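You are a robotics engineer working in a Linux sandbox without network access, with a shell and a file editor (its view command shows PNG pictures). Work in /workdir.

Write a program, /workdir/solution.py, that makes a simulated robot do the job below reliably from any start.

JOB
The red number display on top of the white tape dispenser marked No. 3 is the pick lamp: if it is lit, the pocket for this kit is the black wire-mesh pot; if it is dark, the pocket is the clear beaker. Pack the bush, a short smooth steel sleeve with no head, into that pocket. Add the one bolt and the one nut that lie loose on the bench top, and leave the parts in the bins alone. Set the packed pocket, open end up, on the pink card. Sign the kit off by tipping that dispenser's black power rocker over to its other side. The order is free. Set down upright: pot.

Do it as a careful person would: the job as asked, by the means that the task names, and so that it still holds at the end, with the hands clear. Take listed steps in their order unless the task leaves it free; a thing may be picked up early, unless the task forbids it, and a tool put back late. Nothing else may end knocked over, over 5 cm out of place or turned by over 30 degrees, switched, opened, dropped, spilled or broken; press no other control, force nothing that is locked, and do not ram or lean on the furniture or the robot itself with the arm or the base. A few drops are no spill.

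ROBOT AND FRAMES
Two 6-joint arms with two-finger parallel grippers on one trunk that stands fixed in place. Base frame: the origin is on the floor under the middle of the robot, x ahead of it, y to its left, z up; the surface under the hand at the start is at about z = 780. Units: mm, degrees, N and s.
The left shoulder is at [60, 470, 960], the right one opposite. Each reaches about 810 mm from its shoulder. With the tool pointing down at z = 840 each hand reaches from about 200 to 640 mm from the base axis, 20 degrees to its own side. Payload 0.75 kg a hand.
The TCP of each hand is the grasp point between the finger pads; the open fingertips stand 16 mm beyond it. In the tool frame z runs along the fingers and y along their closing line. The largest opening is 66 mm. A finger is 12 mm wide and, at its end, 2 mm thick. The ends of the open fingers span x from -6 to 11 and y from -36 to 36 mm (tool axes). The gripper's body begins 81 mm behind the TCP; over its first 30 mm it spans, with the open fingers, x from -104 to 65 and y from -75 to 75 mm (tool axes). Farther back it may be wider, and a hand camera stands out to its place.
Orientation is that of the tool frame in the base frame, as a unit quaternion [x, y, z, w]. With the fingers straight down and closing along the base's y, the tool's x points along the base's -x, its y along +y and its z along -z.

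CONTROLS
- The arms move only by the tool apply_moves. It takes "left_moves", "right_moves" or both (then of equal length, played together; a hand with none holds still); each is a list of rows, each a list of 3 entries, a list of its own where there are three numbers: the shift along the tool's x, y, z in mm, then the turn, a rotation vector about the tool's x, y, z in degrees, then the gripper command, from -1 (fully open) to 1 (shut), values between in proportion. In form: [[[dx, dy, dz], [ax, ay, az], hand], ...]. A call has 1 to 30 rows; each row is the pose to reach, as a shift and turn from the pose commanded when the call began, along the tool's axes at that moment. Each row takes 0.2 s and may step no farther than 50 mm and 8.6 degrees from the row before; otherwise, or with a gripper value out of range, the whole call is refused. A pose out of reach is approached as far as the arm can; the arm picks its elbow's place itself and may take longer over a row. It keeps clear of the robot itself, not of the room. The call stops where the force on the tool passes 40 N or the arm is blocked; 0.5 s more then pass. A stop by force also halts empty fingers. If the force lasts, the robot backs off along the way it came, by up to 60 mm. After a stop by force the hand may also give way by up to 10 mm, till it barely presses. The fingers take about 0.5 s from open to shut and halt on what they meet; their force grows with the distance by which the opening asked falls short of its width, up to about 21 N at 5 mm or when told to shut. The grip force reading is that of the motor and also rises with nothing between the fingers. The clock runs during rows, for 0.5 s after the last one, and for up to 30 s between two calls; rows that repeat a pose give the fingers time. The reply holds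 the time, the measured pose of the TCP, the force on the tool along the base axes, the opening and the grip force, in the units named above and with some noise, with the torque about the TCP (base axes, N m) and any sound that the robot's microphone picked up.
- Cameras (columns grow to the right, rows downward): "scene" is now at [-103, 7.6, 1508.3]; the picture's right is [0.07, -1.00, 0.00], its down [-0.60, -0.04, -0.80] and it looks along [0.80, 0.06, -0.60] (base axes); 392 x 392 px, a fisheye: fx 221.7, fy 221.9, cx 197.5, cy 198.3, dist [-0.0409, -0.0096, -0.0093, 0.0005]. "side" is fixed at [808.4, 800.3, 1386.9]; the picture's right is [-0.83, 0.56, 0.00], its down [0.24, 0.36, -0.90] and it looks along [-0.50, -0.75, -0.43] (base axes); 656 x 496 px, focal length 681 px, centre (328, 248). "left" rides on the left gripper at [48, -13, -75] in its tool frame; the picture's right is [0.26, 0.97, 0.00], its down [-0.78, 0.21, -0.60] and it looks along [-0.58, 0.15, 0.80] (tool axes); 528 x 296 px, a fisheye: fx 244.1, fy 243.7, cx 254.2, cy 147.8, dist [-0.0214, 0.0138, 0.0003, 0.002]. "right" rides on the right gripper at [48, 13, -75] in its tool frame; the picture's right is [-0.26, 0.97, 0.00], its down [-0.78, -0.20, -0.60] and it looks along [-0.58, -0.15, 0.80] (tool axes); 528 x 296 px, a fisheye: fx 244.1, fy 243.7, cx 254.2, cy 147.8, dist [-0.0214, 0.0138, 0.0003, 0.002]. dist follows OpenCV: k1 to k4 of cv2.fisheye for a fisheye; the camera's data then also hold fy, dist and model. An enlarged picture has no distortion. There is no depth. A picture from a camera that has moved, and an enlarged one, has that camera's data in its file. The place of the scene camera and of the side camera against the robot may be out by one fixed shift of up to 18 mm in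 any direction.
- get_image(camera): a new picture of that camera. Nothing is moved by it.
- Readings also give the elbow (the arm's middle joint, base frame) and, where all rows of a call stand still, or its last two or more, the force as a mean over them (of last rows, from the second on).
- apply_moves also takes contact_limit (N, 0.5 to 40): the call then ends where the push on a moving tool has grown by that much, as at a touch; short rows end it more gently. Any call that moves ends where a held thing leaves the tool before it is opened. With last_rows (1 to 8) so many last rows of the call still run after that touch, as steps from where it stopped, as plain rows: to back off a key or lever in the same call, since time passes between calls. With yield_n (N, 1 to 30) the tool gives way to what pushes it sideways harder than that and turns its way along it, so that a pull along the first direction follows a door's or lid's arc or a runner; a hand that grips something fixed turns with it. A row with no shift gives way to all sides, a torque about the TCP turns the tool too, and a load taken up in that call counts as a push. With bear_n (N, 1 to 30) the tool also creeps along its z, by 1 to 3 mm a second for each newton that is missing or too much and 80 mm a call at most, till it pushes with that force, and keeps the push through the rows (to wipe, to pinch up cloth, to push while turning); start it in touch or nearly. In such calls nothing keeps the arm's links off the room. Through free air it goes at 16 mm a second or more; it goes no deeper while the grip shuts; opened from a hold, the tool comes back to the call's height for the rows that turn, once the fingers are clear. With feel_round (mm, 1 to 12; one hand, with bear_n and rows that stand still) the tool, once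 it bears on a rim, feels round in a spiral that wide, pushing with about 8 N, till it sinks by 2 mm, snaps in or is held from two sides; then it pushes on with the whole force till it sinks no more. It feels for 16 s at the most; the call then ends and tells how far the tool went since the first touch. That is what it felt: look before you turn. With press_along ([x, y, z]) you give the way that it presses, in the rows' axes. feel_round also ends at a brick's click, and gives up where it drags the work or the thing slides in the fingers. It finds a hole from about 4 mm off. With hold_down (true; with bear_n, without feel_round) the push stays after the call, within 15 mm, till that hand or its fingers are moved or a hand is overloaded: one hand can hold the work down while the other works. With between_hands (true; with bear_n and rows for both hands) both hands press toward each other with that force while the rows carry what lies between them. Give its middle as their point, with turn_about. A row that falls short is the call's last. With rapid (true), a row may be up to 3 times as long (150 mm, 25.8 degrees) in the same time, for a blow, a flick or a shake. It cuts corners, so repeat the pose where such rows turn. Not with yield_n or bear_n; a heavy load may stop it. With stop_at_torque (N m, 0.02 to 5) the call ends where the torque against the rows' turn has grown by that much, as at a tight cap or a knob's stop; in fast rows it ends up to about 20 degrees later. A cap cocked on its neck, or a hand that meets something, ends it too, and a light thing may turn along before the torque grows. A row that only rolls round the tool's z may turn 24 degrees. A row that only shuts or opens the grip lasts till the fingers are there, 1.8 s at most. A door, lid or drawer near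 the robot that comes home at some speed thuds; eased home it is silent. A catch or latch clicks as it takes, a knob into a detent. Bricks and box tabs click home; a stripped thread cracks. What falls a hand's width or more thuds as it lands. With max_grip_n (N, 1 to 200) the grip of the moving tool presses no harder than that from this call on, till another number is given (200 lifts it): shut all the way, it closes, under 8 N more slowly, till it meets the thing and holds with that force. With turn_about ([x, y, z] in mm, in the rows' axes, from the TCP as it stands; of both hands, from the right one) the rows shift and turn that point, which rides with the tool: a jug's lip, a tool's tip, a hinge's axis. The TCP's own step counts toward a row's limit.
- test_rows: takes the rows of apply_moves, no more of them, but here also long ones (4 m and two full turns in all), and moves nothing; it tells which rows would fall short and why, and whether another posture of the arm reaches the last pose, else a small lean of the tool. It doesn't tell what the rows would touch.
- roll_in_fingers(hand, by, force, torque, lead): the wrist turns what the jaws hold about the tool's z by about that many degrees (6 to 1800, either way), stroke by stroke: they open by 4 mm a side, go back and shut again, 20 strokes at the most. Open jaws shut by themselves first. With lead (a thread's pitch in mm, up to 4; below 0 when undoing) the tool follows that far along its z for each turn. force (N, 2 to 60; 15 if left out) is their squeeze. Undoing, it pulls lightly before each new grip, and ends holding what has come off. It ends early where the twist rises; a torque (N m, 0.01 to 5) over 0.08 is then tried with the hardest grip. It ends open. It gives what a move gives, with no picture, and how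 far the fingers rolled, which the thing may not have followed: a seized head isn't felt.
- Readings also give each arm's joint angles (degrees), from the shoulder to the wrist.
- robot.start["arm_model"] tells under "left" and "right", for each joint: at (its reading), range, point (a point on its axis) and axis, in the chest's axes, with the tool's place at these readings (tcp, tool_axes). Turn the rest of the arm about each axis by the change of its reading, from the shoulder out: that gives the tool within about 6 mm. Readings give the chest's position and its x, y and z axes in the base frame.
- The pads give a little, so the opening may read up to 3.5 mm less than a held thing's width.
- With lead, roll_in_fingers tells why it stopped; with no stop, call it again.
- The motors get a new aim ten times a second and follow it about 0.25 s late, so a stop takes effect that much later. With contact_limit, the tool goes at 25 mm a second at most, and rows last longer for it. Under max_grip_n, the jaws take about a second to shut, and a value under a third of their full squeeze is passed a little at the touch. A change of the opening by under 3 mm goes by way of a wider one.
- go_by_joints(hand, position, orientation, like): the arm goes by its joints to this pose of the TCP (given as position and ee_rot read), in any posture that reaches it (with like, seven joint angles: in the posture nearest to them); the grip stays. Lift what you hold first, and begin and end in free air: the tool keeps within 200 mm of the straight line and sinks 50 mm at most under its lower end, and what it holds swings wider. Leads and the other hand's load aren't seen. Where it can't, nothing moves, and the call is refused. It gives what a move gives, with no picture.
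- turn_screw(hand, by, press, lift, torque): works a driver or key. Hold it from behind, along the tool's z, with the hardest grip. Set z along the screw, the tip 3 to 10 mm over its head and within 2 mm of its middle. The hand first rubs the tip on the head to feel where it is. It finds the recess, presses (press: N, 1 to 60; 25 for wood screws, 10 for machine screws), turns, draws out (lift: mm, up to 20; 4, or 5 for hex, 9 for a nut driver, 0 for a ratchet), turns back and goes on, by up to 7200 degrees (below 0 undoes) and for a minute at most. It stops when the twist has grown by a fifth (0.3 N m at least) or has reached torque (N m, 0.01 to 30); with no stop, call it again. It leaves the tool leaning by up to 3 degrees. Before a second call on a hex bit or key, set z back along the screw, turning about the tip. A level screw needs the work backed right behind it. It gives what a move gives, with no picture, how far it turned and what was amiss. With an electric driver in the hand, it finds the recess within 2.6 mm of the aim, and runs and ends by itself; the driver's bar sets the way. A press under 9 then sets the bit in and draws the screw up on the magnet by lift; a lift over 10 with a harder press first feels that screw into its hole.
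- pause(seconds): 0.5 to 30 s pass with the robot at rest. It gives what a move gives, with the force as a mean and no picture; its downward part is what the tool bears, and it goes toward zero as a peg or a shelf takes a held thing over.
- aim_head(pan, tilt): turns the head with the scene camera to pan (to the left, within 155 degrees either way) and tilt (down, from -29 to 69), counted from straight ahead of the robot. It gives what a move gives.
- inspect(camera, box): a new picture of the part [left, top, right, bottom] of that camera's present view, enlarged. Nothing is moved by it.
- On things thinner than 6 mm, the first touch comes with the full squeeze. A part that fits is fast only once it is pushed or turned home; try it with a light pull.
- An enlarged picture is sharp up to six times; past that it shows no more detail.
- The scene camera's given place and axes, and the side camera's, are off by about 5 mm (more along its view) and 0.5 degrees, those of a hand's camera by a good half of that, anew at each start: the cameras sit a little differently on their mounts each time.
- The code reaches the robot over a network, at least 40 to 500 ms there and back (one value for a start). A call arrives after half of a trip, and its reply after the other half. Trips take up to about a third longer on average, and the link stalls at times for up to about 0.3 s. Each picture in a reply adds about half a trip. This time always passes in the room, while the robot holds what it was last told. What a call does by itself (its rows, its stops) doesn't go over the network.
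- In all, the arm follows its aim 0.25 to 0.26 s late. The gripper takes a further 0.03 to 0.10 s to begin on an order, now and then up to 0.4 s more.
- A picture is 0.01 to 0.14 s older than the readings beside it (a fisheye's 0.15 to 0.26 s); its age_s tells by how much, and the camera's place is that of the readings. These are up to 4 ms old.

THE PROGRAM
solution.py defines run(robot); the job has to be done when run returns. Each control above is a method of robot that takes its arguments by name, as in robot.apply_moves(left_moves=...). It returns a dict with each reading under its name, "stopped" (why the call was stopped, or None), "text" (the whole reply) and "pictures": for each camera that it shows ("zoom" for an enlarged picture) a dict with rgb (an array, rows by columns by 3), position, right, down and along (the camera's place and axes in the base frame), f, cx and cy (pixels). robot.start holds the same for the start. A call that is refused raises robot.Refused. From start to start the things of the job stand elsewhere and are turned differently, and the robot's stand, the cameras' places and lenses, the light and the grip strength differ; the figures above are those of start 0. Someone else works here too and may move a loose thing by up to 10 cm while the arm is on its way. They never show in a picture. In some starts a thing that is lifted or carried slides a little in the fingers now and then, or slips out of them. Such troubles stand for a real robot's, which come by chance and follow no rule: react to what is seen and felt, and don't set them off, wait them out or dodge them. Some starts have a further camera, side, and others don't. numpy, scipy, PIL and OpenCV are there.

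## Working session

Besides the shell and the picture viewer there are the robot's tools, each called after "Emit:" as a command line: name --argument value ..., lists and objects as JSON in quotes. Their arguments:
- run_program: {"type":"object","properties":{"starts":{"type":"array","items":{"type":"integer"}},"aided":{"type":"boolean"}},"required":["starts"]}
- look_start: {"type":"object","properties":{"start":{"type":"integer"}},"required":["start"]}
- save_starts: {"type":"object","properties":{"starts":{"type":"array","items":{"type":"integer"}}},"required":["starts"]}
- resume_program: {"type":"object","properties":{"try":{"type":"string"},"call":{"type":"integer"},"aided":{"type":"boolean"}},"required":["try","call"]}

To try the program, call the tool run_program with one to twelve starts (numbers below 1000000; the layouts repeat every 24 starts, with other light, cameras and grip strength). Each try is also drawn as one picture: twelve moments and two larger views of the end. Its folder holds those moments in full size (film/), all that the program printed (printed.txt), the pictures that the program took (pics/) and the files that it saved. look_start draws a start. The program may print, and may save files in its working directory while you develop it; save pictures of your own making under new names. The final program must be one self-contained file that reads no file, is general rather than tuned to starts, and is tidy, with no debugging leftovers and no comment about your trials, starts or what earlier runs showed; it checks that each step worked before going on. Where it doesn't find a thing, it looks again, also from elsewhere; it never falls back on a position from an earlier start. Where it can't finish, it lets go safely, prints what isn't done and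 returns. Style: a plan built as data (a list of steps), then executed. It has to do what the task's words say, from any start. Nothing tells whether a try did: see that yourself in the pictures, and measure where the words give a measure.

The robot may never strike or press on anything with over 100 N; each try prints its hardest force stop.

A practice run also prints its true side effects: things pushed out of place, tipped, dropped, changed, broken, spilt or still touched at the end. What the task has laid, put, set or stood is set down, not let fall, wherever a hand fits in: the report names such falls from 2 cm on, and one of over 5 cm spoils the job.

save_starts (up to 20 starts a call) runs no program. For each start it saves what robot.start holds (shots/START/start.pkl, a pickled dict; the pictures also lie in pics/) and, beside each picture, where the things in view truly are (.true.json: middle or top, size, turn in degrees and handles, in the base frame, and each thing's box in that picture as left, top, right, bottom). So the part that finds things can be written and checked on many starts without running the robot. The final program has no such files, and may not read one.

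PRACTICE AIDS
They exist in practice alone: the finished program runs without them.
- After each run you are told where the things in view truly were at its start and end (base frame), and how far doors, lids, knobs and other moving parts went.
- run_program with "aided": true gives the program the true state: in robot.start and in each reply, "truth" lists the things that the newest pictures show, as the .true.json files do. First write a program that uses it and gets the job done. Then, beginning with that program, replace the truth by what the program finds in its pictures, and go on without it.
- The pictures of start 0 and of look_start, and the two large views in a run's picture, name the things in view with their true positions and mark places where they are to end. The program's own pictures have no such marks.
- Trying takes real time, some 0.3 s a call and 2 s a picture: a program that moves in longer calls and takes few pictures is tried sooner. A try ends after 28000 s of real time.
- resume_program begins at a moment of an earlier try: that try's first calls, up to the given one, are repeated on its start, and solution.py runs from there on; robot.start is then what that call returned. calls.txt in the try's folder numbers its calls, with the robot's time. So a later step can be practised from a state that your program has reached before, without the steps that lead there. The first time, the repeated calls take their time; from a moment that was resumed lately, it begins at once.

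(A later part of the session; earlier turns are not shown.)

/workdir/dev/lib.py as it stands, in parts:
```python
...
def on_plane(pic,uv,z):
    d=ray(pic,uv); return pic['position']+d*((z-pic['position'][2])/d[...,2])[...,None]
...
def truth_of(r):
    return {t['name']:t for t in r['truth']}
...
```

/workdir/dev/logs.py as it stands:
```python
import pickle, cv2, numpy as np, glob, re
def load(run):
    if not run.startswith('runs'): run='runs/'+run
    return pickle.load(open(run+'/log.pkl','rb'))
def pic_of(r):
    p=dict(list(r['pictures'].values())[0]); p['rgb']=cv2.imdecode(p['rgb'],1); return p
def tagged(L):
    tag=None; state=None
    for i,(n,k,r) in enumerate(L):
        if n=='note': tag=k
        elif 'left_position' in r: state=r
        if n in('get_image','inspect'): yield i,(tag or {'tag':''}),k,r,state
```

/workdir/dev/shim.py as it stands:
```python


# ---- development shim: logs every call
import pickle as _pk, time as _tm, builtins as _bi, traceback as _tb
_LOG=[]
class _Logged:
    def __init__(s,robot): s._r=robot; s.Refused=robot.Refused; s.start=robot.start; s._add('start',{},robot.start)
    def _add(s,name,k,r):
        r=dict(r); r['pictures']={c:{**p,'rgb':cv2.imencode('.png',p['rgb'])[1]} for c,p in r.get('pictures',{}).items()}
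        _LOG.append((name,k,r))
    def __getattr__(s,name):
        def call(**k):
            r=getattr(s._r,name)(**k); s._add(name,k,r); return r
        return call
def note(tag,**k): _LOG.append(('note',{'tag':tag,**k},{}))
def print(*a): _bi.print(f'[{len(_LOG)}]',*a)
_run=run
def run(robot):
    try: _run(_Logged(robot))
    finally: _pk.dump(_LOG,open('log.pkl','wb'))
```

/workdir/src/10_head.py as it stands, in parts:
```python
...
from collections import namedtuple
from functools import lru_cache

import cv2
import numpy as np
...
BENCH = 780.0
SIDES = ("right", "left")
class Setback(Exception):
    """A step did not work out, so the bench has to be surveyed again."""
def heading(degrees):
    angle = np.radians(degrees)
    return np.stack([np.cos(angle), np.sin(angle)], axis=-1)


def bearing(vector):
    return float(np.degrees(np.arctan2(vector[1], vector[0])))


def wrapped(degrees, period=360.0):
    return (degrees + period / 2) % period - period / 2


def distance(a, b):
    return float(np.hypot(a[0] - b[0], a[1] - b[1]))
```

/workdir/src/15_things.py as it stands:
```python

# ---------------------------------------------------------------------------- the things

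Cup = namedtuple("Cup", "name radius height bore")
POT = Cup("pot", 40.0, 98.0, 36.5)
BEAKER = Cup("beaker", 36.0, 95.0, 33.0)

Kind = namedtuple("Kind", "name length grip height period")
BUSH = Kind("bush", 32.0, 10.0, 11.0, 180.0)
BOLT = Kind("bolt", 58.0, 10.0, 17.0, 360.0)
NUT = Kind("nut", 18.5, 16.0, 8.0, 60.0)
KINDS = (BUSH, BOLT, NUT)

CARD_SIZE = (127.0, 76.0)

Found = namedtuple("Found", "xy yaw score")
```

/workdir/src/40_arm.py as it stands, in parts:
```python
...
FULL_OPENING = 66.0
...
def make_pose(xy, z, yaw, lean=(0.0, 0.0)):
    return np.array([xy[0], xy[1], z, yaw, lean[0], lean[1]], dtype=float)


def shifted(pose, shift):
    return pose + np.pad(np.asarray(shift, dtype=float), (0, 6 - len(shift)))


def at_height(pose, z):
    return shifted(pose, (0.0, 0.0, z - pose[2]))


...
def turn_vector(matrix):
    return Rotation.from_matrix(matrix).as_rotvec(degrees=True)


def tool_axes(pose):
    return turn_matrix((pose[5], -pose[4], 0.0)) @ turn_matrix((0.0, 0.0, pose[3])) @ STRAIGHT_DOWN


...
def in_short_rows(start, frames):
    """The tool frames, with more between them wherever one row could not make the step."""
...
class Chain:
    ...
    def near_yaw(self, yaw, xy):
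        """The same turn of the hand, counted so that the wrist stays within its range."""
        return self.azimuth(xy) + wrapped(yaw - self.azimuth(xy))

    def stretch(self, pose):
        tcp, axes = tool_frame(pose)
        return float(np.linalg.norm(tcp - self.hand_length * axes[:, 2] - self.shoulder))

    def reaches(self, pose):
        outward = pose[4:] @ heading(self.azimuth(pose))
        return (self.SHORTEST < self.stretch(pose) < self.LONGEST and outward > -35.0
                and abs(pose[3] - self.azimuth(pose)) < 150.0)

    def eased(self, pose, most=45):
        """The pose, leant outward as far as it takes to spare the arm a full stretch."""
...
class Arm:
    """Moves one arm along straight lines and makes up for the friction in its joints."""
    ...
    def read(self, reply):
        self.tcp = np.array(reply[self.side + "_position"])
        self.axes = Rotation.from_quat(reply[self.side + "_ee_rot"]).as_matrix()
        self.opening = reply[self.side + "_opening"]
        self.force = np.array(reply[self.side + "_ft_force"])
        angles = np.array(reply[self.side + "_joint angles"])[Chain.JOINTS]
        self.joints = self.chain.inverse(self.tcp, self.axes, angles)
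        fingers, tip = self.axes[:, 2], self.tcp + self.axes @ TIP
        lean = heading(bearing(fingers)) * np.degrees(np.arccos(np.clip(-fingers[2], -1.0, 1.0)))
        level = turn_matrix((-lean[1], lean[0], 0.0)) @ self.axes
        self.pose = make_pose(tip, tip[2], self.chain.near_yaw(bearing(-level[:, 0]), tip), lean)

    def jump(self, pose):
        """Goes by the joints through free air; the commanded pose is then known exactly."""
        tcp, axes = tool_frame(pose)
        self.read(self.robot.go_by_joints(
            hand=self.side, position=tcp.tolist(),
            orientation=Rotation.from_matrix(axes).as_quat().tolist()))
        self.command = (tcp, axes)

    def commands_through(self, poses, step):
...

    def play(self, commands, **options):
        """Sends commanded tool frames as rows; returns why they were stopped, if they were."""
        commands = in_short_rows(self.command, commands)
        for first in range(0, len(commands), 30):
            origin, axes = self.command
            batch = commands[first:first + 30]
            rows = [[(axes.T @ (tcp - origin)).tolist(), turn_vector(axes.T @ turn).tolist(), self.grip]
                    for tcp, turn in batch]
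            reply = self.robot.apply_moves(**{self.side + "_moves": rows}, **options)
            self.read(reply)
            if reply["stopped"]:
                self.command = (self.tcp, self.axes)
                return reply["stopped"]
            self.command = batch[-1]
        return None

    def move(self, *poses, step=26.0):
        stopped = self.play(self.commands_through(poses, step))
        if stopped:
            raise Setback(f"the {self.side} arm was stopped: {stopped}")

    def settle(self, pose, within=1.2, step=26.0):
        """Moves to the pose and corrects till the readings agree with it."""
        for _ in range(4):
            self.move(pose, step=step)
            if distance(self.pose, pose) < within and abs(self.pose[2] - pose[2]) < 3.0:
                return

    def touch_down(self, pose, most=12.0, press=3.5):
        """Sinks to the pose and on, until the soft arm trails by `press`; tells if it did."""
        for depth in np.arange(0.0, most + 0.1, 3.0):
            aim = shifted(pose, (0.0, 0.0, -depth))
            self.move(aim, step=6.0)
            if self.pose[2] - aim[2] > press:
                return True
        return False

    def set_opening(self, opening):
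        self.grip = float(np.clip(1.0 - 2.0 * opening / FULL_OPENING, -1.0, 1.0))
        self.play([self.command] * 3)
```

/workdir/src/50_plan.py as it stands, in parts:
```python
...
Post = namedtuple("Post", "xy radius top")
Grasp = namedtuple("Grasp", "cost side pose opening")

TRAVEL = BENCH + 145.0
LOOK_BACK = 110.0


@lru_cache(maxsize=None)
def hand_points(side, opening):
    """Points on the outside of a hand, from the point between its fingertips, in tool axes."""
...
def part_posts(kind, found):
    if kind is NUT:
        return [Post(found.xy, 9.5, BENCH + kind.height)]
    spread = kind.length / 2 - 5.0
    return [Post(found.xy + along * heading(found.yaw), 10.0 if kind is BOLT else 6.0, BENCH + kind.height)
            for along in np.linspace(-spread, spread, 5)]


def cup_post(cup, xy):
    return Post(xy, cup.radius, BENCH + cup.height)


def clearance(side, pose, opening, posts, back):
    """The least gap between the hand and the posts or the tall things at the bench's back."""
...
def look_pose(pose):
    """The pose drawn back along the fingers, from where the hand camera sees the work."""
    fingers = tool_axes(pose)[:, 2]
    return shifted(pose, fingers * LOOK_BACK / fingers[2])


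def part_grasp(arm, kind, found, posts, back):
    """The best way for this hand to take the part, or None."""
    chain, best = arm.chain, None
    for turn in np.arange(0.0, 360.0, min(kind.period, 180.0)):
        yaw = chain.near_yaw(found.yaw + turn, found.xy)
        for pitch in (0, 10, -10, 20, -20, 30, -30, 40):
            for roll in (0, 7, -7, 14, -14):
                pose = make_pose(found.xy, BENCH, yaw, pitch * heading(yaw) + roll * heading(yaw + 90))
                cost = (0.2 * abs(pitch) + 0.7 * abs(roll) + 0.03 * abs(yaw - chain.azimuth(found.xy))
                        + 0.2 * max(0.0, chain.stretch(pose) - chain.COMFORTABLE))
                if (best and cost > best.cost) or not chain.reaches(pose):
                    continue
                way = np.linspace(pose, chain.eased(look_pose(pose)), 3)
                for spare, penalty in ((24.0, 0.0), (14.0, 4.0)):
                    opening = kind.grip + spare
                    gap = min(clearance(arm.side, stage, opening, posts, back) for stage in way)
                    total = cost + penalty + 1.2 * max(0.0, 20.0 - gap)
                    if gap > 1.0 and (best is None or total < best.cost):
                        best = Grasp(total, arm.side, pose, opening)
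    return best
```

View /workdir/view/a.png

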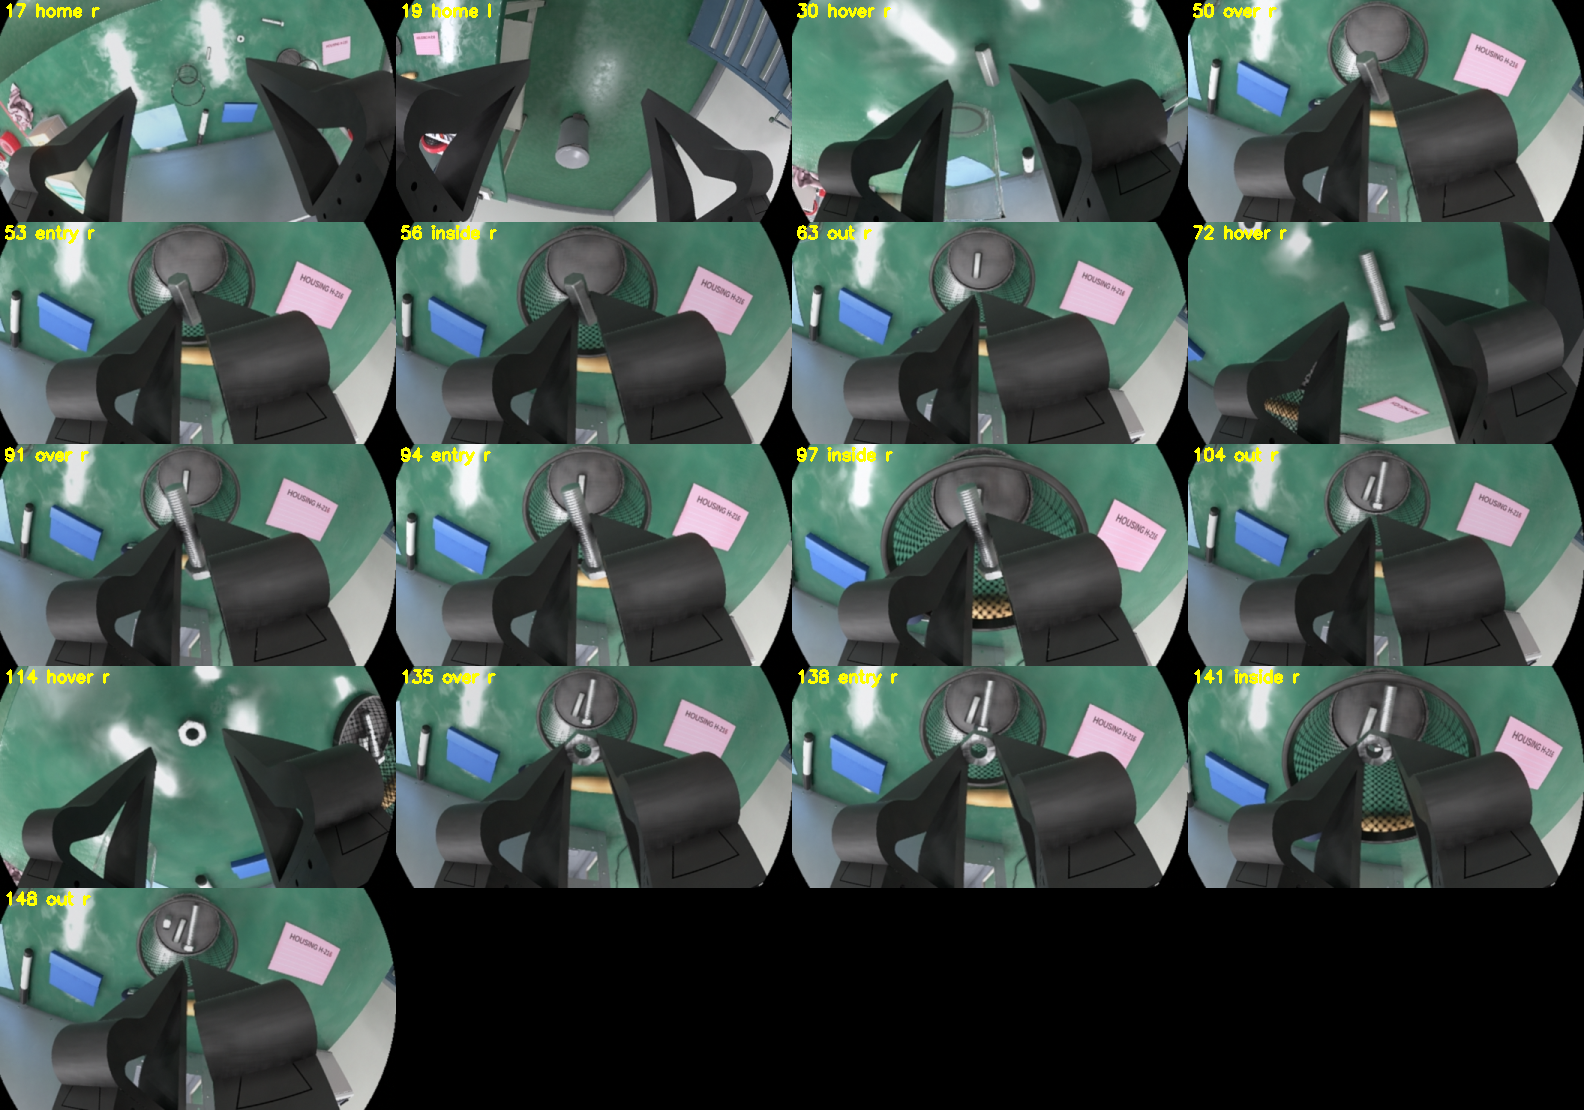

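```bash
cd /workdir; python3 - <<'E'
s=open('src/40_arm.py').read()
a=s.index('    def play(self, commands')
s=s[:a]+'''    def play(self, commands, **options):
        """Sends commanded tool frames as rows; returns why they were stopped, if they were."""
        commands = in_short_rows(self.command, commands)
        for first in range(0, len(commands), 30):
            origin, axes = self.command
            batch = commands[first:first + 30]
            rows = [[(axes.T @ (tcp - origin)).tolist(), turn_vector(axes.T @ turn).tolist(), self.grip]
                    for tcp, turn in batch]
            reply = self.robot.apply_moves(**{self.side + "_moves": rows}, **options)
            self.read(reply)
            if reply["stopped"]:
                self.command = self.command_after(reply["stopped"], batch)
                return reply["stopped"]
            self.command = batch[-1]
        return None

    def command_after(self, stop, batch):
        """A touch leaves the command on the rows' line; other stops leave it at the tool."""
        (first, _), (last, axes) = batch[len(batch) // 3], batch[-1]
        way = last - first
        if "line" not in stop or way @ way < 1.0:
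            return self.tcp, self.axes
        return last + way * ((self.tcp - last) @ way) / (way @ way), axes

    def move(self, *poses, step=26.0):
        commands = self.commands_through(poses, step)
        stopped = self.play(commands + commands[-1:])
        if stopped:
            raise Setback(f"the {self.side} arm was stopped: {stopped}")

    def settle(self, pose, within=1.5, step=26.0):
        """Moves to the pose and corrects till the readings agree with it."""
        aim = pose
        for attempt in range(4):
            self.move(aim, step=step)
            miss = pose[:3] - self.pose[:3]
            if np.hypot(miss[0], miss[1]) < within and abs(miss[2]) < 3.0:
                return
            aim = shifted(aim, 0.6 * miss) if attempt else aim

    def feel_down(self, pose, force=5.0, step=1.0):
        """Sinks slowly to the pose; tells whether a touch ended the move."""
        stopped = self.play(self.commands_through([pose], step), contact_limit=force)
        if stopped and "line" not in stopped:
            raise Setback(f"the {self.side} arm was stopped: {stopped}")
        return bool(stopped)

    def touch_down(self, pose, early=7.0, late=12.0):
        """Sinks until the hand, or what it holds, bears on a surface at about this pose."""
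        for _ in range(3):
            self.move(at_height(pose, max(self.pose[2] - 3.0, pose[2] + early)), step=4.0)
            if not self.feel_down(shifted(pose, (0.0, 0.0, -late))) or self.pose[2] < pose[2] + early:
                return
        raise Setback(f"something is in the {self.side} hand's way")

    def set_opening(self, opening):
        self.grip = float(np.clip(1.0 - 2.0 * opening / FULL_OPENING, -1.0, 1.0))
        self.play([self.command] * 3)
'''
s=s.replace('''        self.force = np.array(reply[self.side + "_ft_force"])
''','''        self.force = np.array(reply[self.side + "_ft_force"])
        self.heard = str(reply.get("heard", ""))
''')
open('src/40_arm.py','w').write(s)
E
cat > src/20_picture.py <<'E'


# ---------------------------------------------------------------------------- pictures

class Picture:
    """A camera's picture with its place and lens."""

    def __init__(self, data, offset=(0.0, 0.0, 0.0)):
        self.rgb = data["rgb"]
        self.position = np.array(data["position"]) + offset
        self.axes = np.array([data["right"], data["down"], data["along"]]).T
        self.focal = np.array([data["f"], data.get("fy", data["f"])])
        self.centre = np.array([data["cx"], data["cy"]])
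        self.dist = data.get("dist") if data.get("model") == "fisheye" else None
        self.size = np.array(self.rgb.shape[1::-1])

    def project(self, points):
        local = (np.asarray(points) - self.position) @ self.axes
        across, depth = local[..., :2], local[..., 2:]
        if self.dist is None:
            return self.centre + self.focal * across / np.maximum(depth, 1e-3)
        off_axis = np.linalg.norm(across, axis=-1, keepdims=True) + 1e-9
        angle = np.arctan2(off_axis, depth)
        bent = angle * np.polyval([*self.dist[::-1], 1.0], np.minimum(angle * angle, 2.5))
        return self.centre + self.focal * across * bent / off_axis

    def box_round(self, point, radius):
        """The square of the picture that holds a ball of this radius round the point."""
        half = self.focal[0] * radius / np.linalg.norm(point - self.position)
        half = min(half, self.size.min() / 2 - 1)
        middle = np.clip(self.project(point), half, self.size - 1 - half)
        return [int(round(edge)) for edge in np.r_[middle - half, middle + half]]
E
python3 - <<'E'
s=open('/workdir/src/50_plan.py').read()
a=s.index('def part_grasp')
s=s[:a]+'''def part_grasp(arm, kind, found, posts, back):
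    """The best way for this hand to take the part, or None."""
    chain, best = arm.chain, None
    for turn in np.arange(0.0, 360.0, min(kind.period, 180.0)):
        yaw = chain.near_yaw(found.yaw + turn, found.xy)
        for pitch, roll in product((0, 10, -10, 20, -20, 30, -30, 40), (0, 7, -7, 14, -14)):
            pose = make_pose(found.xy, BENCH, yaw, pitch * heading(yaw) + roll * heading(yaw + 90))
            cost = (0.25 * abs(pitch) + 0.7 * abs(roll) + 0.03 * abs(yaw - chain.azimuth(found.xy))
                    + 0.2 * max(0.0, chain.stretch(pose) - chain.COMFORTABLE))
            if (best and cost > best.cost) or not chain.reaches(pose):
                continue
            way = np.linspace(pose, chain.eased(look_pose(pose)), 3)
            for spare, penalty in ((24.0, 0.0), (14.0, 4.0)):
                opening = kind.grip + spare
                gap = min(clearance(arm.side, stage, opening, posts, back) for stage in way)
                total = cost + penalty + 1.5 * max(0.0, 12.0 - gap)
                if gap > 1.0 and (best is None or total < best.cost):
                    best = Grasp(total, arm.side, pose, opening)
    return best


def entry_pose(chain, cup, xy):
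    """The pose just over the cup's mouth from which a part is lowered in, or None."""
    azimuth = chain.azimuth(xy)
    pose = chain.eased(make_pose(xy, BENCH + cup.height + 12.0, azimuth, 5.0 * heading(azimuth)), 7)
    return pose if chain.SHORTEST < chain.stretch(pose) < chain.COMFORTABLE + 5.0 else None


def pinch_pose(chain, cup, xy, hold):
    """The pose in which the fingers pinch the cup's wall, from the side nearest the shoulder."""
    outward = chain.azimuth(xy) + hold.round
    wall = cup.radius - 2.0 - 0.4 * PINCH_DEPTH * np.tan(np.radians(hold.lean))
    return make_pose(xy - wall * heading(outward), BENCH + cup.height - PINCH_DEPTH,
                     outward + hold.turn, hold.lean * heading(outward))


def cup_hold(arm, cup, places, posts, back):
    """The best way for this hand to hold the cup at all of these places, or None."""
    chain, best = arm.chain, None
    for lean, round_, turn in product((0, 4, 8, 12, 16), (0, 25, -25, 50, -50), (90, -90)):
        hold = Hold(0.6 * lean + 0.1 * abs(round_), arm.side, round_, turn, lean)
        if best and hold.cost > best.cost:
            continue
        poses = [shifted(pinch_pose(chain, cup, xy, hold), (0.0, 0.0, CARRY_LIFT)) for xy in places]
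        if not all(chain.reaches(pose) for pose in poses):
            continue
        strain = max(chain.stretch(pose) for pose in poses) - chain.COMFORTABLE + 10.0
        gap = min(clearance(arm.side, pose, PINCH_OPENING, posts, back) for pose in poses)
        cost = hold.cost + 0.4 * max(0.0, strain) + 1.5 * max(0.0, 12.0 - gap)
        if gap > 1.0 and (best is None or cost < best.cost):
            best = hold._replace(cost=cost)
    return best


def room_along(corners, posts, front):
    """The least gap between a line through these corners and the posts or the bench's edge."""
    line = np.vstack([np.linspace(a, b, 24) for a, b in zip(corners, corners[1:])])
    gaps = np.min([line[:, 0] - front] + [np.linalg.norm(line - post.xy, axis=1) - post.radius
                                          for post in posts], axis=0)
    return gaps.min() if gaps.min() < min(gaps[0], gaps[-1]) - 1.0 else np.inf


def route(chain, start, goal, radius, posts, front):
    """A short way for a thing of this radius that passes the posts; and its cost."""
    middle, across = (start + goal) / 2, heading(bearing(goal - start) + 90.0)
    farthest = max(distance(xy, chain.shoulder) for xy in (start, goal, chain.shoulder + (480, 0, 0)))
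    options = []
    for along, aside in product((0.0, -0.25, 0.25), (0, 30, -30, 60, -60, 100, -100, 140, -140)):
        corner = middle + along * (goal - start) + aside * across
        if distance(corner, chain.shoulder) <= farthest:
            squeeze = max(0.0, radius + 14.0 - room_along([start, corner, goal], posts, front))
            options.append((squeeze + 0.02 * abs(aside), [corner, goal]))
    return min(options, key=lambda option: option[0])


class Planner:
    """Turns a survey of the bench into the list of steps that is left to do."""

    def __init__(self, arms, survey, pocket):
        self.arms, self.survey, self.pocket = arms, survey, pocket
        self.place = survey.cups[pocket]
        self.loose = dict(survey.parts)
        self.steps = []

    def posts(self, without=None):
        cups = {**self.survey.cups, self.pocket: self.place}
        return ([cup_post(cup, xy) for cup, xy in cups.items() if cup is not without]
                + [post for kind, found in self.loose.items() if kind is not without
                   for post in part_posts(kind, found)])

    def packers(self, xy):
        return {side for side, arm in self.arms.items()
                if entry_pose(arm.chain, self.pocket, xy) is not None}

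    def grasps(self, kind, sides, posts):
        grasps = (part_grasp(self.arms[side], kind, self.loose[kind], posts, self.survey.back)
                  for side in sides)
        return [grasp for grasp in grasps if grasp]

    def add_packing(self):
        """Packs every part that one hand can bring to the pocket where it now stands."""
        while True:
            options = [(grasp, kind) for kind in self.loose
                       for grasp in self.grasps(kind, self.packers(self.place), self.posts(kind))]
            if not options:
                return
            grasp, kind = min(options, key=lambda option: option[0].cost)
            self.steps += [Step("take", grasp.side, kind, grasp), Step("pack", grasp.side, kind, None)]
            del self.loose[kind]

    def free_places(self):
        survey, posts = self.survey, self.posts(self.pocket)
        for xy in product(np.arange(survey.front + 65.0, survey.back - 150.0, 25.0),
                          np.arange(survey.left - 70.0, -450.0, -25.0)):
            if (all(distance(xy, post.xy) > post.radius + self.pocket.radius + 40.0 for post in posts)
                    and distance(xy, self.place) > 40.0):
                yield np.array(xy)

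    def add_carry(self):
        """Carries the pocket to the card, or to a place from where the job can go on."""
        cup, card, posts = self.pocket, self.survey.card.xy, self.posts(self.pocket)
        takers = [{grasp.side for grasp in self.grasps(kind, SIDES, [])} for kind in self.loose]
        finishers = [arm for arm in self.arms.values() if cup_hold(arm, cup, [card], posts, self.survey.back)]

        def work_left(xy):
            packers = self.packers(xy)
            stranded = sum(not sides & packers for sides in takers)
            if xy is card:
                return 200.0 * stranded
            reach = min((distance(xy, arm.chain.shoulder) for arm in finishers), default=0.0)
            reach = max([reach - 30.0] + [min(distance(xy, self.arms[side].chain.shoulder) for side in sides)
                                          for sides in takers if sides])
            return 200.0 * stranded + 40.0 + 0.5 * max(0.0, reach - 510.0) + 0.02 * distance(xy, self.place)

        goals = [card] * (distance(self.place, card) > ON_CARD) + list(self.free_places())
        best = None
        for goal in sorted(goals, key=work_left)[:60]:
            if best and work_left(goal) > best[0]:
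                break
            for arm in self.arms.values():
                hold = cup_hold(arm, cup, [self.place, goal], posts, self.survey.back)
                if hold:
                    detour, corners = route(arm.chain, self.place, goal, cup.radius, posts, self.survey.front)
                    cost = work_left(goal) + hold.cost + detour
                    if best is None or cost < best[0]:
                        best = (cost, Step("carry", arm.side, cup, Carry(hold, corners, goal is card)))
        if best:
            self.steps.append(best[1])
            self.place = best[1].how.corners[-1]
        return bool(best)

    def kit_done(self):
        return not self.loose and distance(self.place, self.survey.card.xy) <= ON_CARD

    def plan(self, held, may_sign):
        for side, kind in held.items():
            self.steps.append(Step("pack" if side in self.packers(self.place) else "lay", side, kind, None))
        self.add_packing()
        for _ in range(3):
            if self.kit_done() or not self.add_carry():
                break
            self.add_packing()
        if may_sign and self.kit_done():
            side = min(SIDES, key=lambda s: distance(self.survey.rocker, self.arms[s].chain.shoulder))
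            self.steps.append(Step("tip", side, ROCKER, None))
        return self.steps
'''
s=s.replace('''Grasp = namedtuple("Grasp", "cost side pose opening")
''','''Grasp = namedtuple("Grasp", "cost side pose opening")
Hold = namedtuple("Hold", "cost side round turn lean")
Carry = namedtuple("Carry", "hold corners to_card")
Step = namedtuple("Step", "action side thing how")
''').replace('''LOOK_BACK = 110.0
''','''LOOK_BACK = 110.0
PINCH_DEPTH, PINCH_OPENING = 25.0, 26.0
CARRY_LIFT = 12.0
ON_CARD = 12.0
''')
open('/workdir/src/50_plan.py','w').write(s)
s=open('/workdir/src/10_head.py').read()
s=s.replace('from functools import lru_cache\n','from functools import lru_cache\nfrom itertools import product\n')
open('/workdir/src/10_head.py','w').write(s)
s=open('/workdir/src/15_things.py').read()
s=s.replace('''Found = namedtuple("Found", "xy yaw score")
''','''Switch = namedtuple("Switch", "name top half")
ROCKER = Switch("rocker", BENCH + 161.0, 6.5)

Found = namedtuple("Found", "xy yaw score")
Survey = namedtuple("Survey", "front left back rocker lit card cups parts")
''')
open('/workdir/src/15_things.py','w').write(s)
E
cat > dev/plantest.py <<'E'
import sys,pickle,json,glob,time,types
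import numpy as np
exec(''.join(open(f'src/{n}.py').read() for n in('10_head','15_things','40_arm','50_plan')))
np.set_printoptions(precision=0,suppress=True,linewidth=200)
NAMES={'steel spacer':BUSH,'bolt':BOLT,'nut':NUT}
for s in range(24):
    T={}
    for f in glob.glob(f'shots/{s}/pics/*.true.json'):
        j=json.load(open(f)); j=j if isinstance(j,list) else j.get('things',j.get('truth'))
        for t in j: T[t['name']]=t
    rob=types.SimpleNamespace(start=pickle.load(open(f'shots/{s}/start.pkl','rb')))
    arms={k:Arm(rob,k) for k in SIDES}
    P=lambda n: np.array(T[n]['centre'][:2]); F=lambda n: Found(P(n),T[n]['yaw'],1)
    sw=P('third dispenser power switch')
    cups={POT:P('pen pot'),BEAKER:sw+(-205,-729) if 'lab beaker' not in T else P('lab beaker')}
    sv=Survey(sw[0]-415,sw[1]+50,sw[0]-20,sw,True,F('index card'),cups,{k:F(n) for n,k in NAMES.items()})
    t=time.time(); st=Planner(arms,sv,POT).plan({},True)
    out=[]
    for x in st:
        if x.action=='take': out.append(f'{x.side[0]}:{x.thing.name}({x.how.cost:.0f},{np.hypot(*x.how.pose[4:]):.0f}°)')
        if x.action=='carry': h=x.how.hold; out.append(f'{x.side[0]}:carry{"CARD" if x.how.to_card else x.how.corners[-1]}(c{h.cost:.0f} r{h.round} l{h.lean} t{h.turn})')
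        if x.action=='tip': out.append('tip')
    print(s,f'{time.time()-t:.1f}s',cups[POT],*out)
E
python3 dev/plantest.py
```

```text
0 1.1s [ 519. -233.] r:bush(1,0°) r:nut(3,0°) r:bolt(1,0°) r:carryCARD(c0 r0 l0 t90) tip
1 1.6s [470.  14.] l:carry[348.   9.](c7 r0 l12 t90) r:bolt(1,0°) r:nut(3,10°) r:bush(11,20°) l:carryCARD(c0 r0 l0 t90) tip
2 0.6s [ 459. -219.] r:nut(0,0°) r:bolt(1,0°) r:bush(4,10°) r:carryCARD(c2 r0 l4 t90) tip
3 0.4s [478. -71.] r:nut(1,0°) r:bolt(1,0°) r:bush(2,0°) r:carryCARD(c18 r0 l16 t90) tip
4 0.5s [ 481. -322.] r:bush(1,0°) r:nut(2,0°) r:bolt(3,0°) r:carryCARD(c0 r0 l0 t90) tip
5 0.9s [482.  14.] l:carryCARD(c8 r0 l12 t90) r:nut(0,0°) r:bolt(1,0°) r:bush(2,0°) tip
6 0.5s [480.  60.] l:bolt(7,10°) l:nut(6,20°) l:bush(10,40°) l:carryCARD(c2 r0 l4 t90) tip
7 1.5s [467. -12.] r:carry[298. -16.](c7 r0 l12 t90) r:nut(0,0°) r:bush(3,10°) l:bolt(5,10°) l:carryCARD(c0 r0 l0 t90) tip
8 1.3s [461.  11.] r:carry[448. -41.](c10 r0 l16 t90) r:bush(2,0°) r:bolt(8,30°) r:nut(8,20°) l:carryCARD(c13 r0 l16 t90) tip
9 0.5s [ 459. -156.] r:nut(1,0°) r:bush(2,0°) r:bolt(2,0°) r:carryCARD(c10 r0 l16 t90) tip
10 0.6s [305. -40.] r:nut(1,0°) l:bolt(2,0°) r:bush(2,0°) l:carryCARD(c0 r0 l0 t90) tip
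11 0.5s [450. -69.] r:nut(1,0°) r:bolt(2,0°) r:bush(2,0°) l:carryCARD(c22 r0 l16 t90) tip
12 0.5s [448. -94.] r:bolt(0,0°) r:nut(0,0°) r:bush(1,0°) r:carryCARD(c2 r0 l4 t90) tip
13 1.2s [ 405. -201.] r:bolt(1,0°) r:bush(2,0°) r:nut(3,10°) r:carryCARD(c5 r0 l8 t90) tip
14 0.5s [423.  32.] l:bush(1,0°) l:bolt(1,0°) l:nut(8,30°) l:carryCARD(c0 r0 l0 t90) tip
15 2.2s [450.  10.] l:carry[323. -41.](c5 r0 l8 t90) r:nut(1,0°) r:bush(2,0°) r:bolt(4,10°) l:carryCARD(c0 r0 l0 t90) tip
16 0.7s [ 335. -205.] r:bush(3,0°) r:nut(4,10°) r:bolt(8,7°) r:carryCARD(c7 r0 l12 t90) tip
17 0.6s [ 398. -196.] r:bolt(1,0°) r:bush(2,0°) r:nut(4,0°) r:carryCARD(c0 r0 l0 t90) tip
18 0.6s [455.  35.] l:nut(1,0°) l:bolt(1,0°) l:carryCARD(c2 r0 l4 t90) l:bush(8,30°) tip
19 1.2s [471. -98.] r:bolt(1,0°) r:bush(2,0°) r:nut(3,10°) r:carryCARD(c10 r0 l16 t90) tip
20 0.5s [436.  36.] l:bolt(2,0°) l:bush(6,20°) l:nut(9,30°) l:carryCARD(c0 r0 l0 t90) tip
21 0.5s [ 463. -102.] r:bolt(1,0°) r:nut(1,0°) r:bush(5,10°) r:carryCARD(c2 r0 l4 t90) tip
22 0.6s [ 476. -219.] r:bolt(0,0°) r:nut(0,0°) r:bush(5,10°) r:carryCARD(c0 r0 l0 t90) tip
23 0.4s [ 403. -144.] r:nut(1,0°) r:bush(2,0°) r:bolt(3,0°) r:carryCARD(c2 r0 l4 t90) tip
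```

```bash
cd /workdir; python3 - <<'E'
s=open('src/50_plan.py').read()
s=s.replace('''        for xy in product(np.arange(survey.front + 65.0, survey.back - 150.0, 25.0),
                          np.arange(survey.left - 70.0, -450.0, -25.0)):''','''        known = [survey.card.xy[1]] + [post.xy[1] for post in self.posts()]
        for xy in product(np.arange(survey.front + 65.0, survey.back - 150.0, 25.0),
                          np.arange(min(known), max(known) + 1.0, 25.0)):''')
open('src/50_plan.py','w').write(s)
s=open('src/15_things.py').read()
s=s.replace('front left back','front back')
open('src/15_things.py','w').write(s)
E
sed -i 's/sw\[0\]-415,sw\[1\]+50,/sw[0]-415,/' dev/plantest.py
python3 - <<'E'
import sys; sys.path.insert(0,'dev')
from logs import *; from lib import *
for run,uv in(('007_start24',(137,302)),('007_start25',(189,298)),('007_start26',(200,383))):
    L=load(run); p=pic_of(L[7][2]); T=truth_of(L[0][2]); print(on_plane(p,uv,780),T['third dispenser power switch']['centre'])
print({k:(v if k!='rgb' else 0) for k,v in L[0][2]['pictures']['left'].items()})
print({k:(v if k!='rgb' else v.shape) for k,v in pic_of(L[25][2]).items()})
E
cat > src/60_job.py <<'E'


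# ---------------------------------------------------------------------------- the job

class Job:
    """Carries out the steps of a plan and keeps track of what is done."""

    def __init__(self, robot):
        self.arms = {side: Arm(robot, side) for side in SIDES}
        self.eyes = Eyes(robot, self.arms)
        self.survey = None
        self.lit_at_first = None
        self.pocket = None
        self.place = None
        self.held = {}
        self.packed = set()

    def prepare(self):
        for arm in self.arms.values():
            arm.jump(arm.home)
            arm.set_opening(0.0)
        self.eyes.prepare()

    def make_plan(self):
        self.survey = self.eyes.survey([kind for kind in KINDS if kind not in self.held.values()])
        if self.pocket is None:
            self.lit_at_first = self.survey.lit
            self.pocket = POT if self.survey.lit else BEAKER
        self.place = self.survey.cups[self.pocket]
        self.packed -= set(self.survey.parts)
        whole = self.packed | set(self.survey.parts) | set(self.held.values()) == set(KINDS)
        unsigned = self.survey.lit == self.lit_at_first
        return Planner(self.arms, self.survey, self.pocket).plan(self.held, whole and unsigned)

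    def execute(self, step):
        print(f"{step.side} hand: {step.action} the {step.thing.name}")
        for side, arm in self.arms.items():
            if side != step.side:
                self.park(arm)
        getattr(self, step.action)(self.arms[step.side], step.thing, step.how)

    # Moving about

    def rise(self, arm):
        if arm.pose[2] < TRAVEL - 10.0:
            arm.move(arm.chain.eased(at_height(arm.pose, TRAVEL)))

    def travel(self, arm, pose):
        """Goes above everything to the pose, turning the hand well clear of the bench's back."""
        self.rise(arm)
        ends = [arm.pose, arm.chain.eased(at_height(pose, max(pose[2], TRAVEL)))]
        corners = []
        if abs(pose[3] - arm.pose[3]) > 15.0:
            corners = [shifted(end, (min(0.0, self.survey.back - 170.0 - end[0]),)) for end in ends]
        arm.move(*corners, ends[1], pose)

    def park(self, arm):
        """Clears the head's view: the empty hand goes home, a part stays low over the bench."""
        if arm.side in self.held:
            aside = arm.pose[:2] - 170.0 * heading(arm.chain.azimuth(arm.pose))
            aside[0] = max(aside[0], self.survey.front + 70.0)
            if arm.side == "left":
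                aside[1] = min(aside[1], self.survey.rocker[1] - 40.0)
            self.travel(arm, make_pose(aside, TRAVEL, arm.chain.azimuth(aside)))
        elif distance(arm.pose, arm.home) > 30.0 or arm.pose[2] < arm.home[2] - 40.0:
            self.travel(arm, arm.home)
            arm.jump(arm.home)

    def still_holds(self, arm, kind):
        if not 0.55 * kind.grip < arm.opening < kind.grip + 9.5:
            self.held.pop(arm.side, None)
            raise Setback(f"the {kind.name} is not in the {arm.side} hand")

    # The steps

    def aimed_at(self, arm, kind, pose, reach):
        """The grasp's pose, put right by what the hand camera sees of the part."""
        found = self.eyes.part_from_hand(arm, kind, pose[:2], reach)
        if found is None:
            raise Setback(f"the {kind.name} is not where it was seen")
        turn = wrapped(found.yaw - pose[3], min(kind.period, 180.0))
        if abs(turn) > 30.0:
            raise Setback(f"the {kind.name} has been turned")
        return shifted(pose, (*(found.xy - pose[:2]), 0.0, turn))

    def take(self, arm, kind, grasp):
        pose = grasp.pose
        arm.set_opening(grasp.opening)
        self.travel(arm, arm.chain.eased(look_pose(pose)))
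        pose = self.aimed_at(arm, kind, pose, 30.0)
        arm.move(pose + 0.27 * (look_pose(pose) - pose))
        for _ in range(3):
            pose = self.aimed_at(arm, kind, pose, 14.0)
            arm.settle(pose + 0.13 * (look_pose(pose) - pose), step=10.0)
            arm.touch_down(pose)
            pose = self.aimed_at(arm, kind, pose, 14.0)
            along, across = (pose[:2] - arm.pose[:2]) @ heading([pose[3], pose[3] + 90.0]).T
            if abs(along) < 3.0 and abs(across) < min(6.0, (grasp.opening - kind.grip) / 2 - 2.0):
                break
            arm.move(shifted(arm.pose, 0.2 * (look_pose(pose) - pose)), step=10.0)
        arm.set_opening(0.0)
        self.still_holds(arm, kind)
        self.held[arm.side] = kind
        arm.move(shifted(arm.pose, 0.2 * (look_pose(pose) - pose)), step=10.0)
        self.still_holds(arm, kind)
        arm.move(arm.chain.eased(look_pose(pose)))
        self.still_holds(arm, kind)

    def centre_of(self, arm, cup, near, reach):
        xy = self.eyes.cup_from_hand(arm, cup, near, reach)
        if xy is None:
            raise Setback(f"the {cup.name} is not where it was seen")
        return xy

    def pack(self, arm, kind, _):
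        cup, rim = self.pocket, BENCH + self.pocket.height
        entry = entry_pose(arm.chain, cup, self.place)
        if entry is None:
            raise Setback(f"the {cup.name} is out of the {arm.side} hand's reach")
        over = arm.chain.eased(at_height(entry, TRAVEL))
        self.travel(arm, over)
        self.still_holds(arm, kind)
        entry[:2] = self.centre_of(arm, cup, entry[:2], 30.0)
        arm.settle(entry, step=10.0)
        entry[:2] = self.centre_of(arm, cup, entry[:2], 12.0)
        if distance(entry, arm.pose) > 2.0:
            arm.settle(entry, step=10.0)
        self.still_holds(arm, kind)
        deep = at_height(entry, rim - (34.0 if kind is NUT else 40.0))
        arm.move(shifted(entry, (0.0, 0.0, -4.0)), step=4.0)
        if arm.feel_down(deep, force=7.0, step=3.0) and arm.pose[2] > rim - 15.0:
            raise Setback(f"the {kind.name} does not go into the {cup.name}")
        self.still_holds(arm, kind)
        arm.set_opening(arm.opening + 6.0)
        del self.held[arm.side]
        arm.move(at_height(entry, rim - 22.0), step=8.0)
        arm.set_opening(0.0)
        if arm.opening > 3.0:
            self.held[arm.side] = kind
            raise Setback(f"the {kind.name} has stayed in the hand")
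        arm.move(entry, step=12.0)
        self.eyes.steel_inside(arm, cup, entry[:2])
        self.packed.add(kind)

    def lay(self, arm, kind, _):
        planner = Planner(self.arms, self.survey, self.pocket)
        spots = [xy for xy in planner.free_places() if distance(xy, self.place) > 130.0
                 and distance(xy, arm.chain.shoulder) < 530.0]
        xy = min(spots, key=lambda xy: max(distance(xy, a.chain.shoulder) for a in self.arms.values()))
        pose = make_pose(xy, BENCH, arm.chain.azimuth(xy))
        self.travel(arm, at_height(pose, BENCH + 25.0))
        arm.touch_down(pose, early=12.0)
        arm.set_opening(kind.grip + 14.0)
        del self.held[arm.side]
        raise Setback(f"the {kind.name} was laid down for the other hand")

    def carry(self, arm, cup, how):
        def pinch(xy, lift=0.0):
            return shifted(pinch_pose(arm.chain, cup, xy, how.hold), (0.0, 0.0, lift))

        arm.set_opening(PINCH_OPENING)
        self.travel(arm, arm.chain.eased(pinch(self.place, PINCH_DEPTH + 47.0)))
        xy = self.centre_of(arm, cup, self.place, 30.0)
        arm.settle(pinch(xy, PINCH_DEPTH + 12.0), step=10.0)
        xy = self.centre_of(arm, cup, xy, 12.0)
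        arm.move(pinch(xy, PINCH_DEPTH + 6.0), step=4.0)
        if arm.feel_down(pinch(xy), force=9.0, step=3.0) and arm.pose[2] > pinch(xy, 8.0)[2]:
            raise Setback(f"the fingers do not go over the {cup.name}'s rim")
        arm.set_opening(0.0)
        if not 0.9 < arm.opening < 8.0:
            arm.set_opening(PINCH_OPENING)
            raise Setback(f"the {cup.name} is not in the {arm.side} hand")
        bias = xy - self.place
        goal = how.corners[-1] + bias
        arm.move(pinch(xy, CARRY_LIFT), step=6.0)
        self.eyes.watch(arm, "lifted")
        arm.move(*[pinch(corner + bias, CARRY_LIFT) for corner in how.corners], step=14.0)
        self.eyes.watch(arm, "arrived")
        arm.settle(pinch(goal, CARRY_LIFT), within=3.0, step=10.0)
        arm.touch_down(pinch(goal), early=9.0)
        self.eyes.watch(arm, "down")
        arm.set_opening(PINCH_OPENING)
        arm.move(shifted(arm.pose, (0.0, 0.0, PINCH_DEPTH + 12.0)), step=10.0)
        self.eyes.watch(arm, "left")
        self.place = how.corners[-1]

    def tip(self, arm, switch, _):
        raised = np.array([0.0, -switch.half if self.lit_at_first else switch.half])
        yaw = -170.0 if arm.side == "left" else 170.0

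        def pressing(rocker, back=0.0, lift=0.0):
            pose = make_pose(rocker + raised, switch.top + lift, yaw, (40.0, 0.0))
            return shifted(pose, -tool_axes(pose) @ (-5.3, 0.0, back))

        rocker = self.survey.rocker
        arm.set_opening(0.0)
        self.travel(arm, at_height(pressing(rocker, 150.0), 1080.0))
        for back, reach in ((60.0, 25.0), (25.0, 10.0), (10.0, 5.0)):
            arm.settle(pressing(rocker, back, 6.0), step=14.0)
            rocker = self.eyes.rocker_from_hand(arm, rocker, reach)
            if rocker is None:
                raise Setback("the rocker is not where it was seen")
        arm.settle(pressing(rocker, 0.0, 11.0), step=6.0)
        for lift in np.arange(8.0, -10.0, -1.5):
            arm.move(pressing(rocker, 0.0, lift))
            if "click" in arm.heard or arm.force[2] > 20.0:
                break
        print("   ", lift, arm.heard, arm.force, arm.pose - pressing(rocker))
        self.eyes.rocker_from_hand(arm, rocker, 5.0)
        arm.move(pressing(rocker, 10.0, 15.0), pressing(rocker, 60.0, 15.0), step=14.0)
        self.eyes.rocker_from_hand(arm, rocker, 5.0)
        arm.move(at_height(pressing(rocker, 150.0), 1080.0))

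    def recover(self):
        for side, arm in self.arms.items():
            if side in self.held and arm.opening < 3.0:
                del self.held[side]
            self.park(arm)


def run(robot):
    job = Job(robot)
    job.prepare()
    for _ in range(6):
        steps = job.make_plan()
        if not steps:
            break
        try:
            for step in steps:
                job.execute(step)
        except Setback as setback:
            print(setback)
        job.recover()
E
cat > dev/stub.py <<'E'

np.set_printoptions(precision=1,suppress=True,linewidth=200)
NAMES={BUSH:'steel spacer',BOLT:'bolt',NUT:'nut',POT:'pen pot',BEAKER:'lab beaker'}
class Eyes:
    def __init__(s,robot,arms):
        s.robot,s.arms,s.T=robot,arms,{}; s.upd(robot.start)
    def upd(s,r): s.T.update({t['name']:t for t in r['truth']}); return r
    def get(s,cam,tag,**k):
        if cam in s.arms: k.update(pose=s.arms[cam].pose,opening=s.arms[cam].opening)
        note(tag,**k); return Picture(s.upd(s.robot.get_image(camera=cam))['pictures'][cam])
    def zoom(s,cam,box,tag,**k):
        if cam in s.arms: k.update(pose=s.arms[cam].pose,opening=s.arms[cam].opening)
        note(tag,**k); s.upd(s.robot.inspect(camera=cam,box=box))
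    def hand(s,arm):
        p=Picture(s.robot.start['pictures'][arm.side]); R=Rotation.from_quat(s.robot.start[arm.side+'_ee_rot']).as_matrix()
        M=arm.axes@R.T; p.position=arm.tcp+M@(p.position-s.robot.start[arm.side+'_position']); p.axes=M@p.axes; return p
    def prepare(s):
        s.robot.aim_head(pan=0,tilt=48); s.sc=s.get('scene','overview')
        for side,a in s.arms.items(): s.zoom(side,s.hand(a).box_round(a.pose[:3],25),'fingers')
    def P(s,n): return np.array(s.T[n]['centre'][:2])
    def survey(s,kinds):
        for y in (260,30,-200,-430): s.zoom('scene',s.sc.box_round(np.array([410,y,790.]),165),'tile')
        sw=s.P('third dispenser power switch'); s.zoom('scene',s.sc.box_round(np.r_[sw-(0,60),935],150),'dispenser')
        cups={POT:s.P('pen pot')}
        if 'lab beaker' in s.T: cups[BEAKER]=s.P('lab beaker')
        parts={k:Found(s.P(NAMES[k]),s.T[NAMES[k]]['yaw'],1) for k in kinds if distance(s.P(NAMES[k]),cups[POT])>38 and s.T[NAMES[k]]['centre'][2]>770}
        return Survey(sw[0]-415,sw[0]-20,sw,s.T['third dispenser power switch']['now']>0,Found(s.P('index card'),0,1),cups,parts)
    def part_from_hand(s,arm,kind,near,reach):
        s.zoom(arm.side,s.hand(arm).box_round(np.r_[near,785],reach+kind.length/2+8),'part',kind=kind.name,near=near,reach=reach)
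        n=NAMES[kind]; return Found(s.P(n),s.T[n]['yaw'],1) if distance(s.P(n),near)<reach else None
    def cup_from_hand(s,arm,cup,near,reach):
        s.get(arm.side,'cup',near=near,reach=reach); n=NAMES[cup]; return s.P(n) if distance(s.P(n),near)<reach else None
    def steel_inside(s,arm,cup,xy): s.zoom(arm.side,s.hand(arm).box_round(np.r_[xy,785],50),'inside',near=xy)
    def rocker_from_hand(s,arm,near,reach):
        s.zoom(arm.side,s.hand(arm).box_round(np.r_[near-(0,10),938],50),'rocker',near=near,reach=reach); return s.P('third dispenser power switch')
    def watch(s,arm,tag):
        s.get(arm.side,tag)
        if tag=='arrived': s.zoom('scene',s.sc.box_round(np.r_[arm.pose[:2],790],165),'arrived')
        t=s.T['pen pot']; print('   ',tag,t['centre'],t['tilt'],t['foot_top_z'],arm.opening,arm.force)
E
cat > dev/build.sh <<'E'
#!/bin/sh
# usage: build.sh stub|dev|final
cd /workdir
case $1 in
stub) cat src/10_head.py src/15_things.py src/20_picture.py src/40_arm.py src/50_plan.py dev/stub.py src/60_job.py dev/shim.py > solution.py;;
dev) cat src/[0-9]*.py dev/shim.py > solution.py;;
final) cat src/[0-9]*.py > solution.py;;
esac
python3 -c "import solution" && wc -l solution.py
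E
chmod +x dev/build.sh; dev/build.sh stub
```

```text
[296.84915908 307.95015168 780.        ] [698.0, 279.0, 939.0]
[301.37618337 265.38360099 780.        ] [698.0, 229.0, 939.0]
[224.21429971 238.9229804  780.        ] [648.0, 229.0, 939.0]
{'position': array([ 252.7,  458.1, 1238.1]), 'right': array([-0.2562,  0.9666,  0.0017]), 'down': array([0.7801, 0.2057, 0.5909]), 'along': array([ 0.5708,  0.1527, -0.8067]), 'f': 244.1, 'cx': 254.2, 'cy': 147.8, 'fy': 243.7, 'dist': array([-0.0214,  0.0138,  0.0003,  0.002 ]), 'model': 'fisheye', 'age_s': 0.232, 'rgb': 0}
{'position': array([ 294.8, -386.2,  963.5]), 'right': array([0.556 , 0.8258, 0.0935]), 'down': array([ 0.4197, -0.3762,  0.8261]), 'along': array([ 0.7175, -0.4201, -0.5557]), 'f': 359.2, 'cx': 236.4, 'cy': 366.8, 'age_s': 0.234, 'rgb': (528, 528, 3)}
844 solution.py
```

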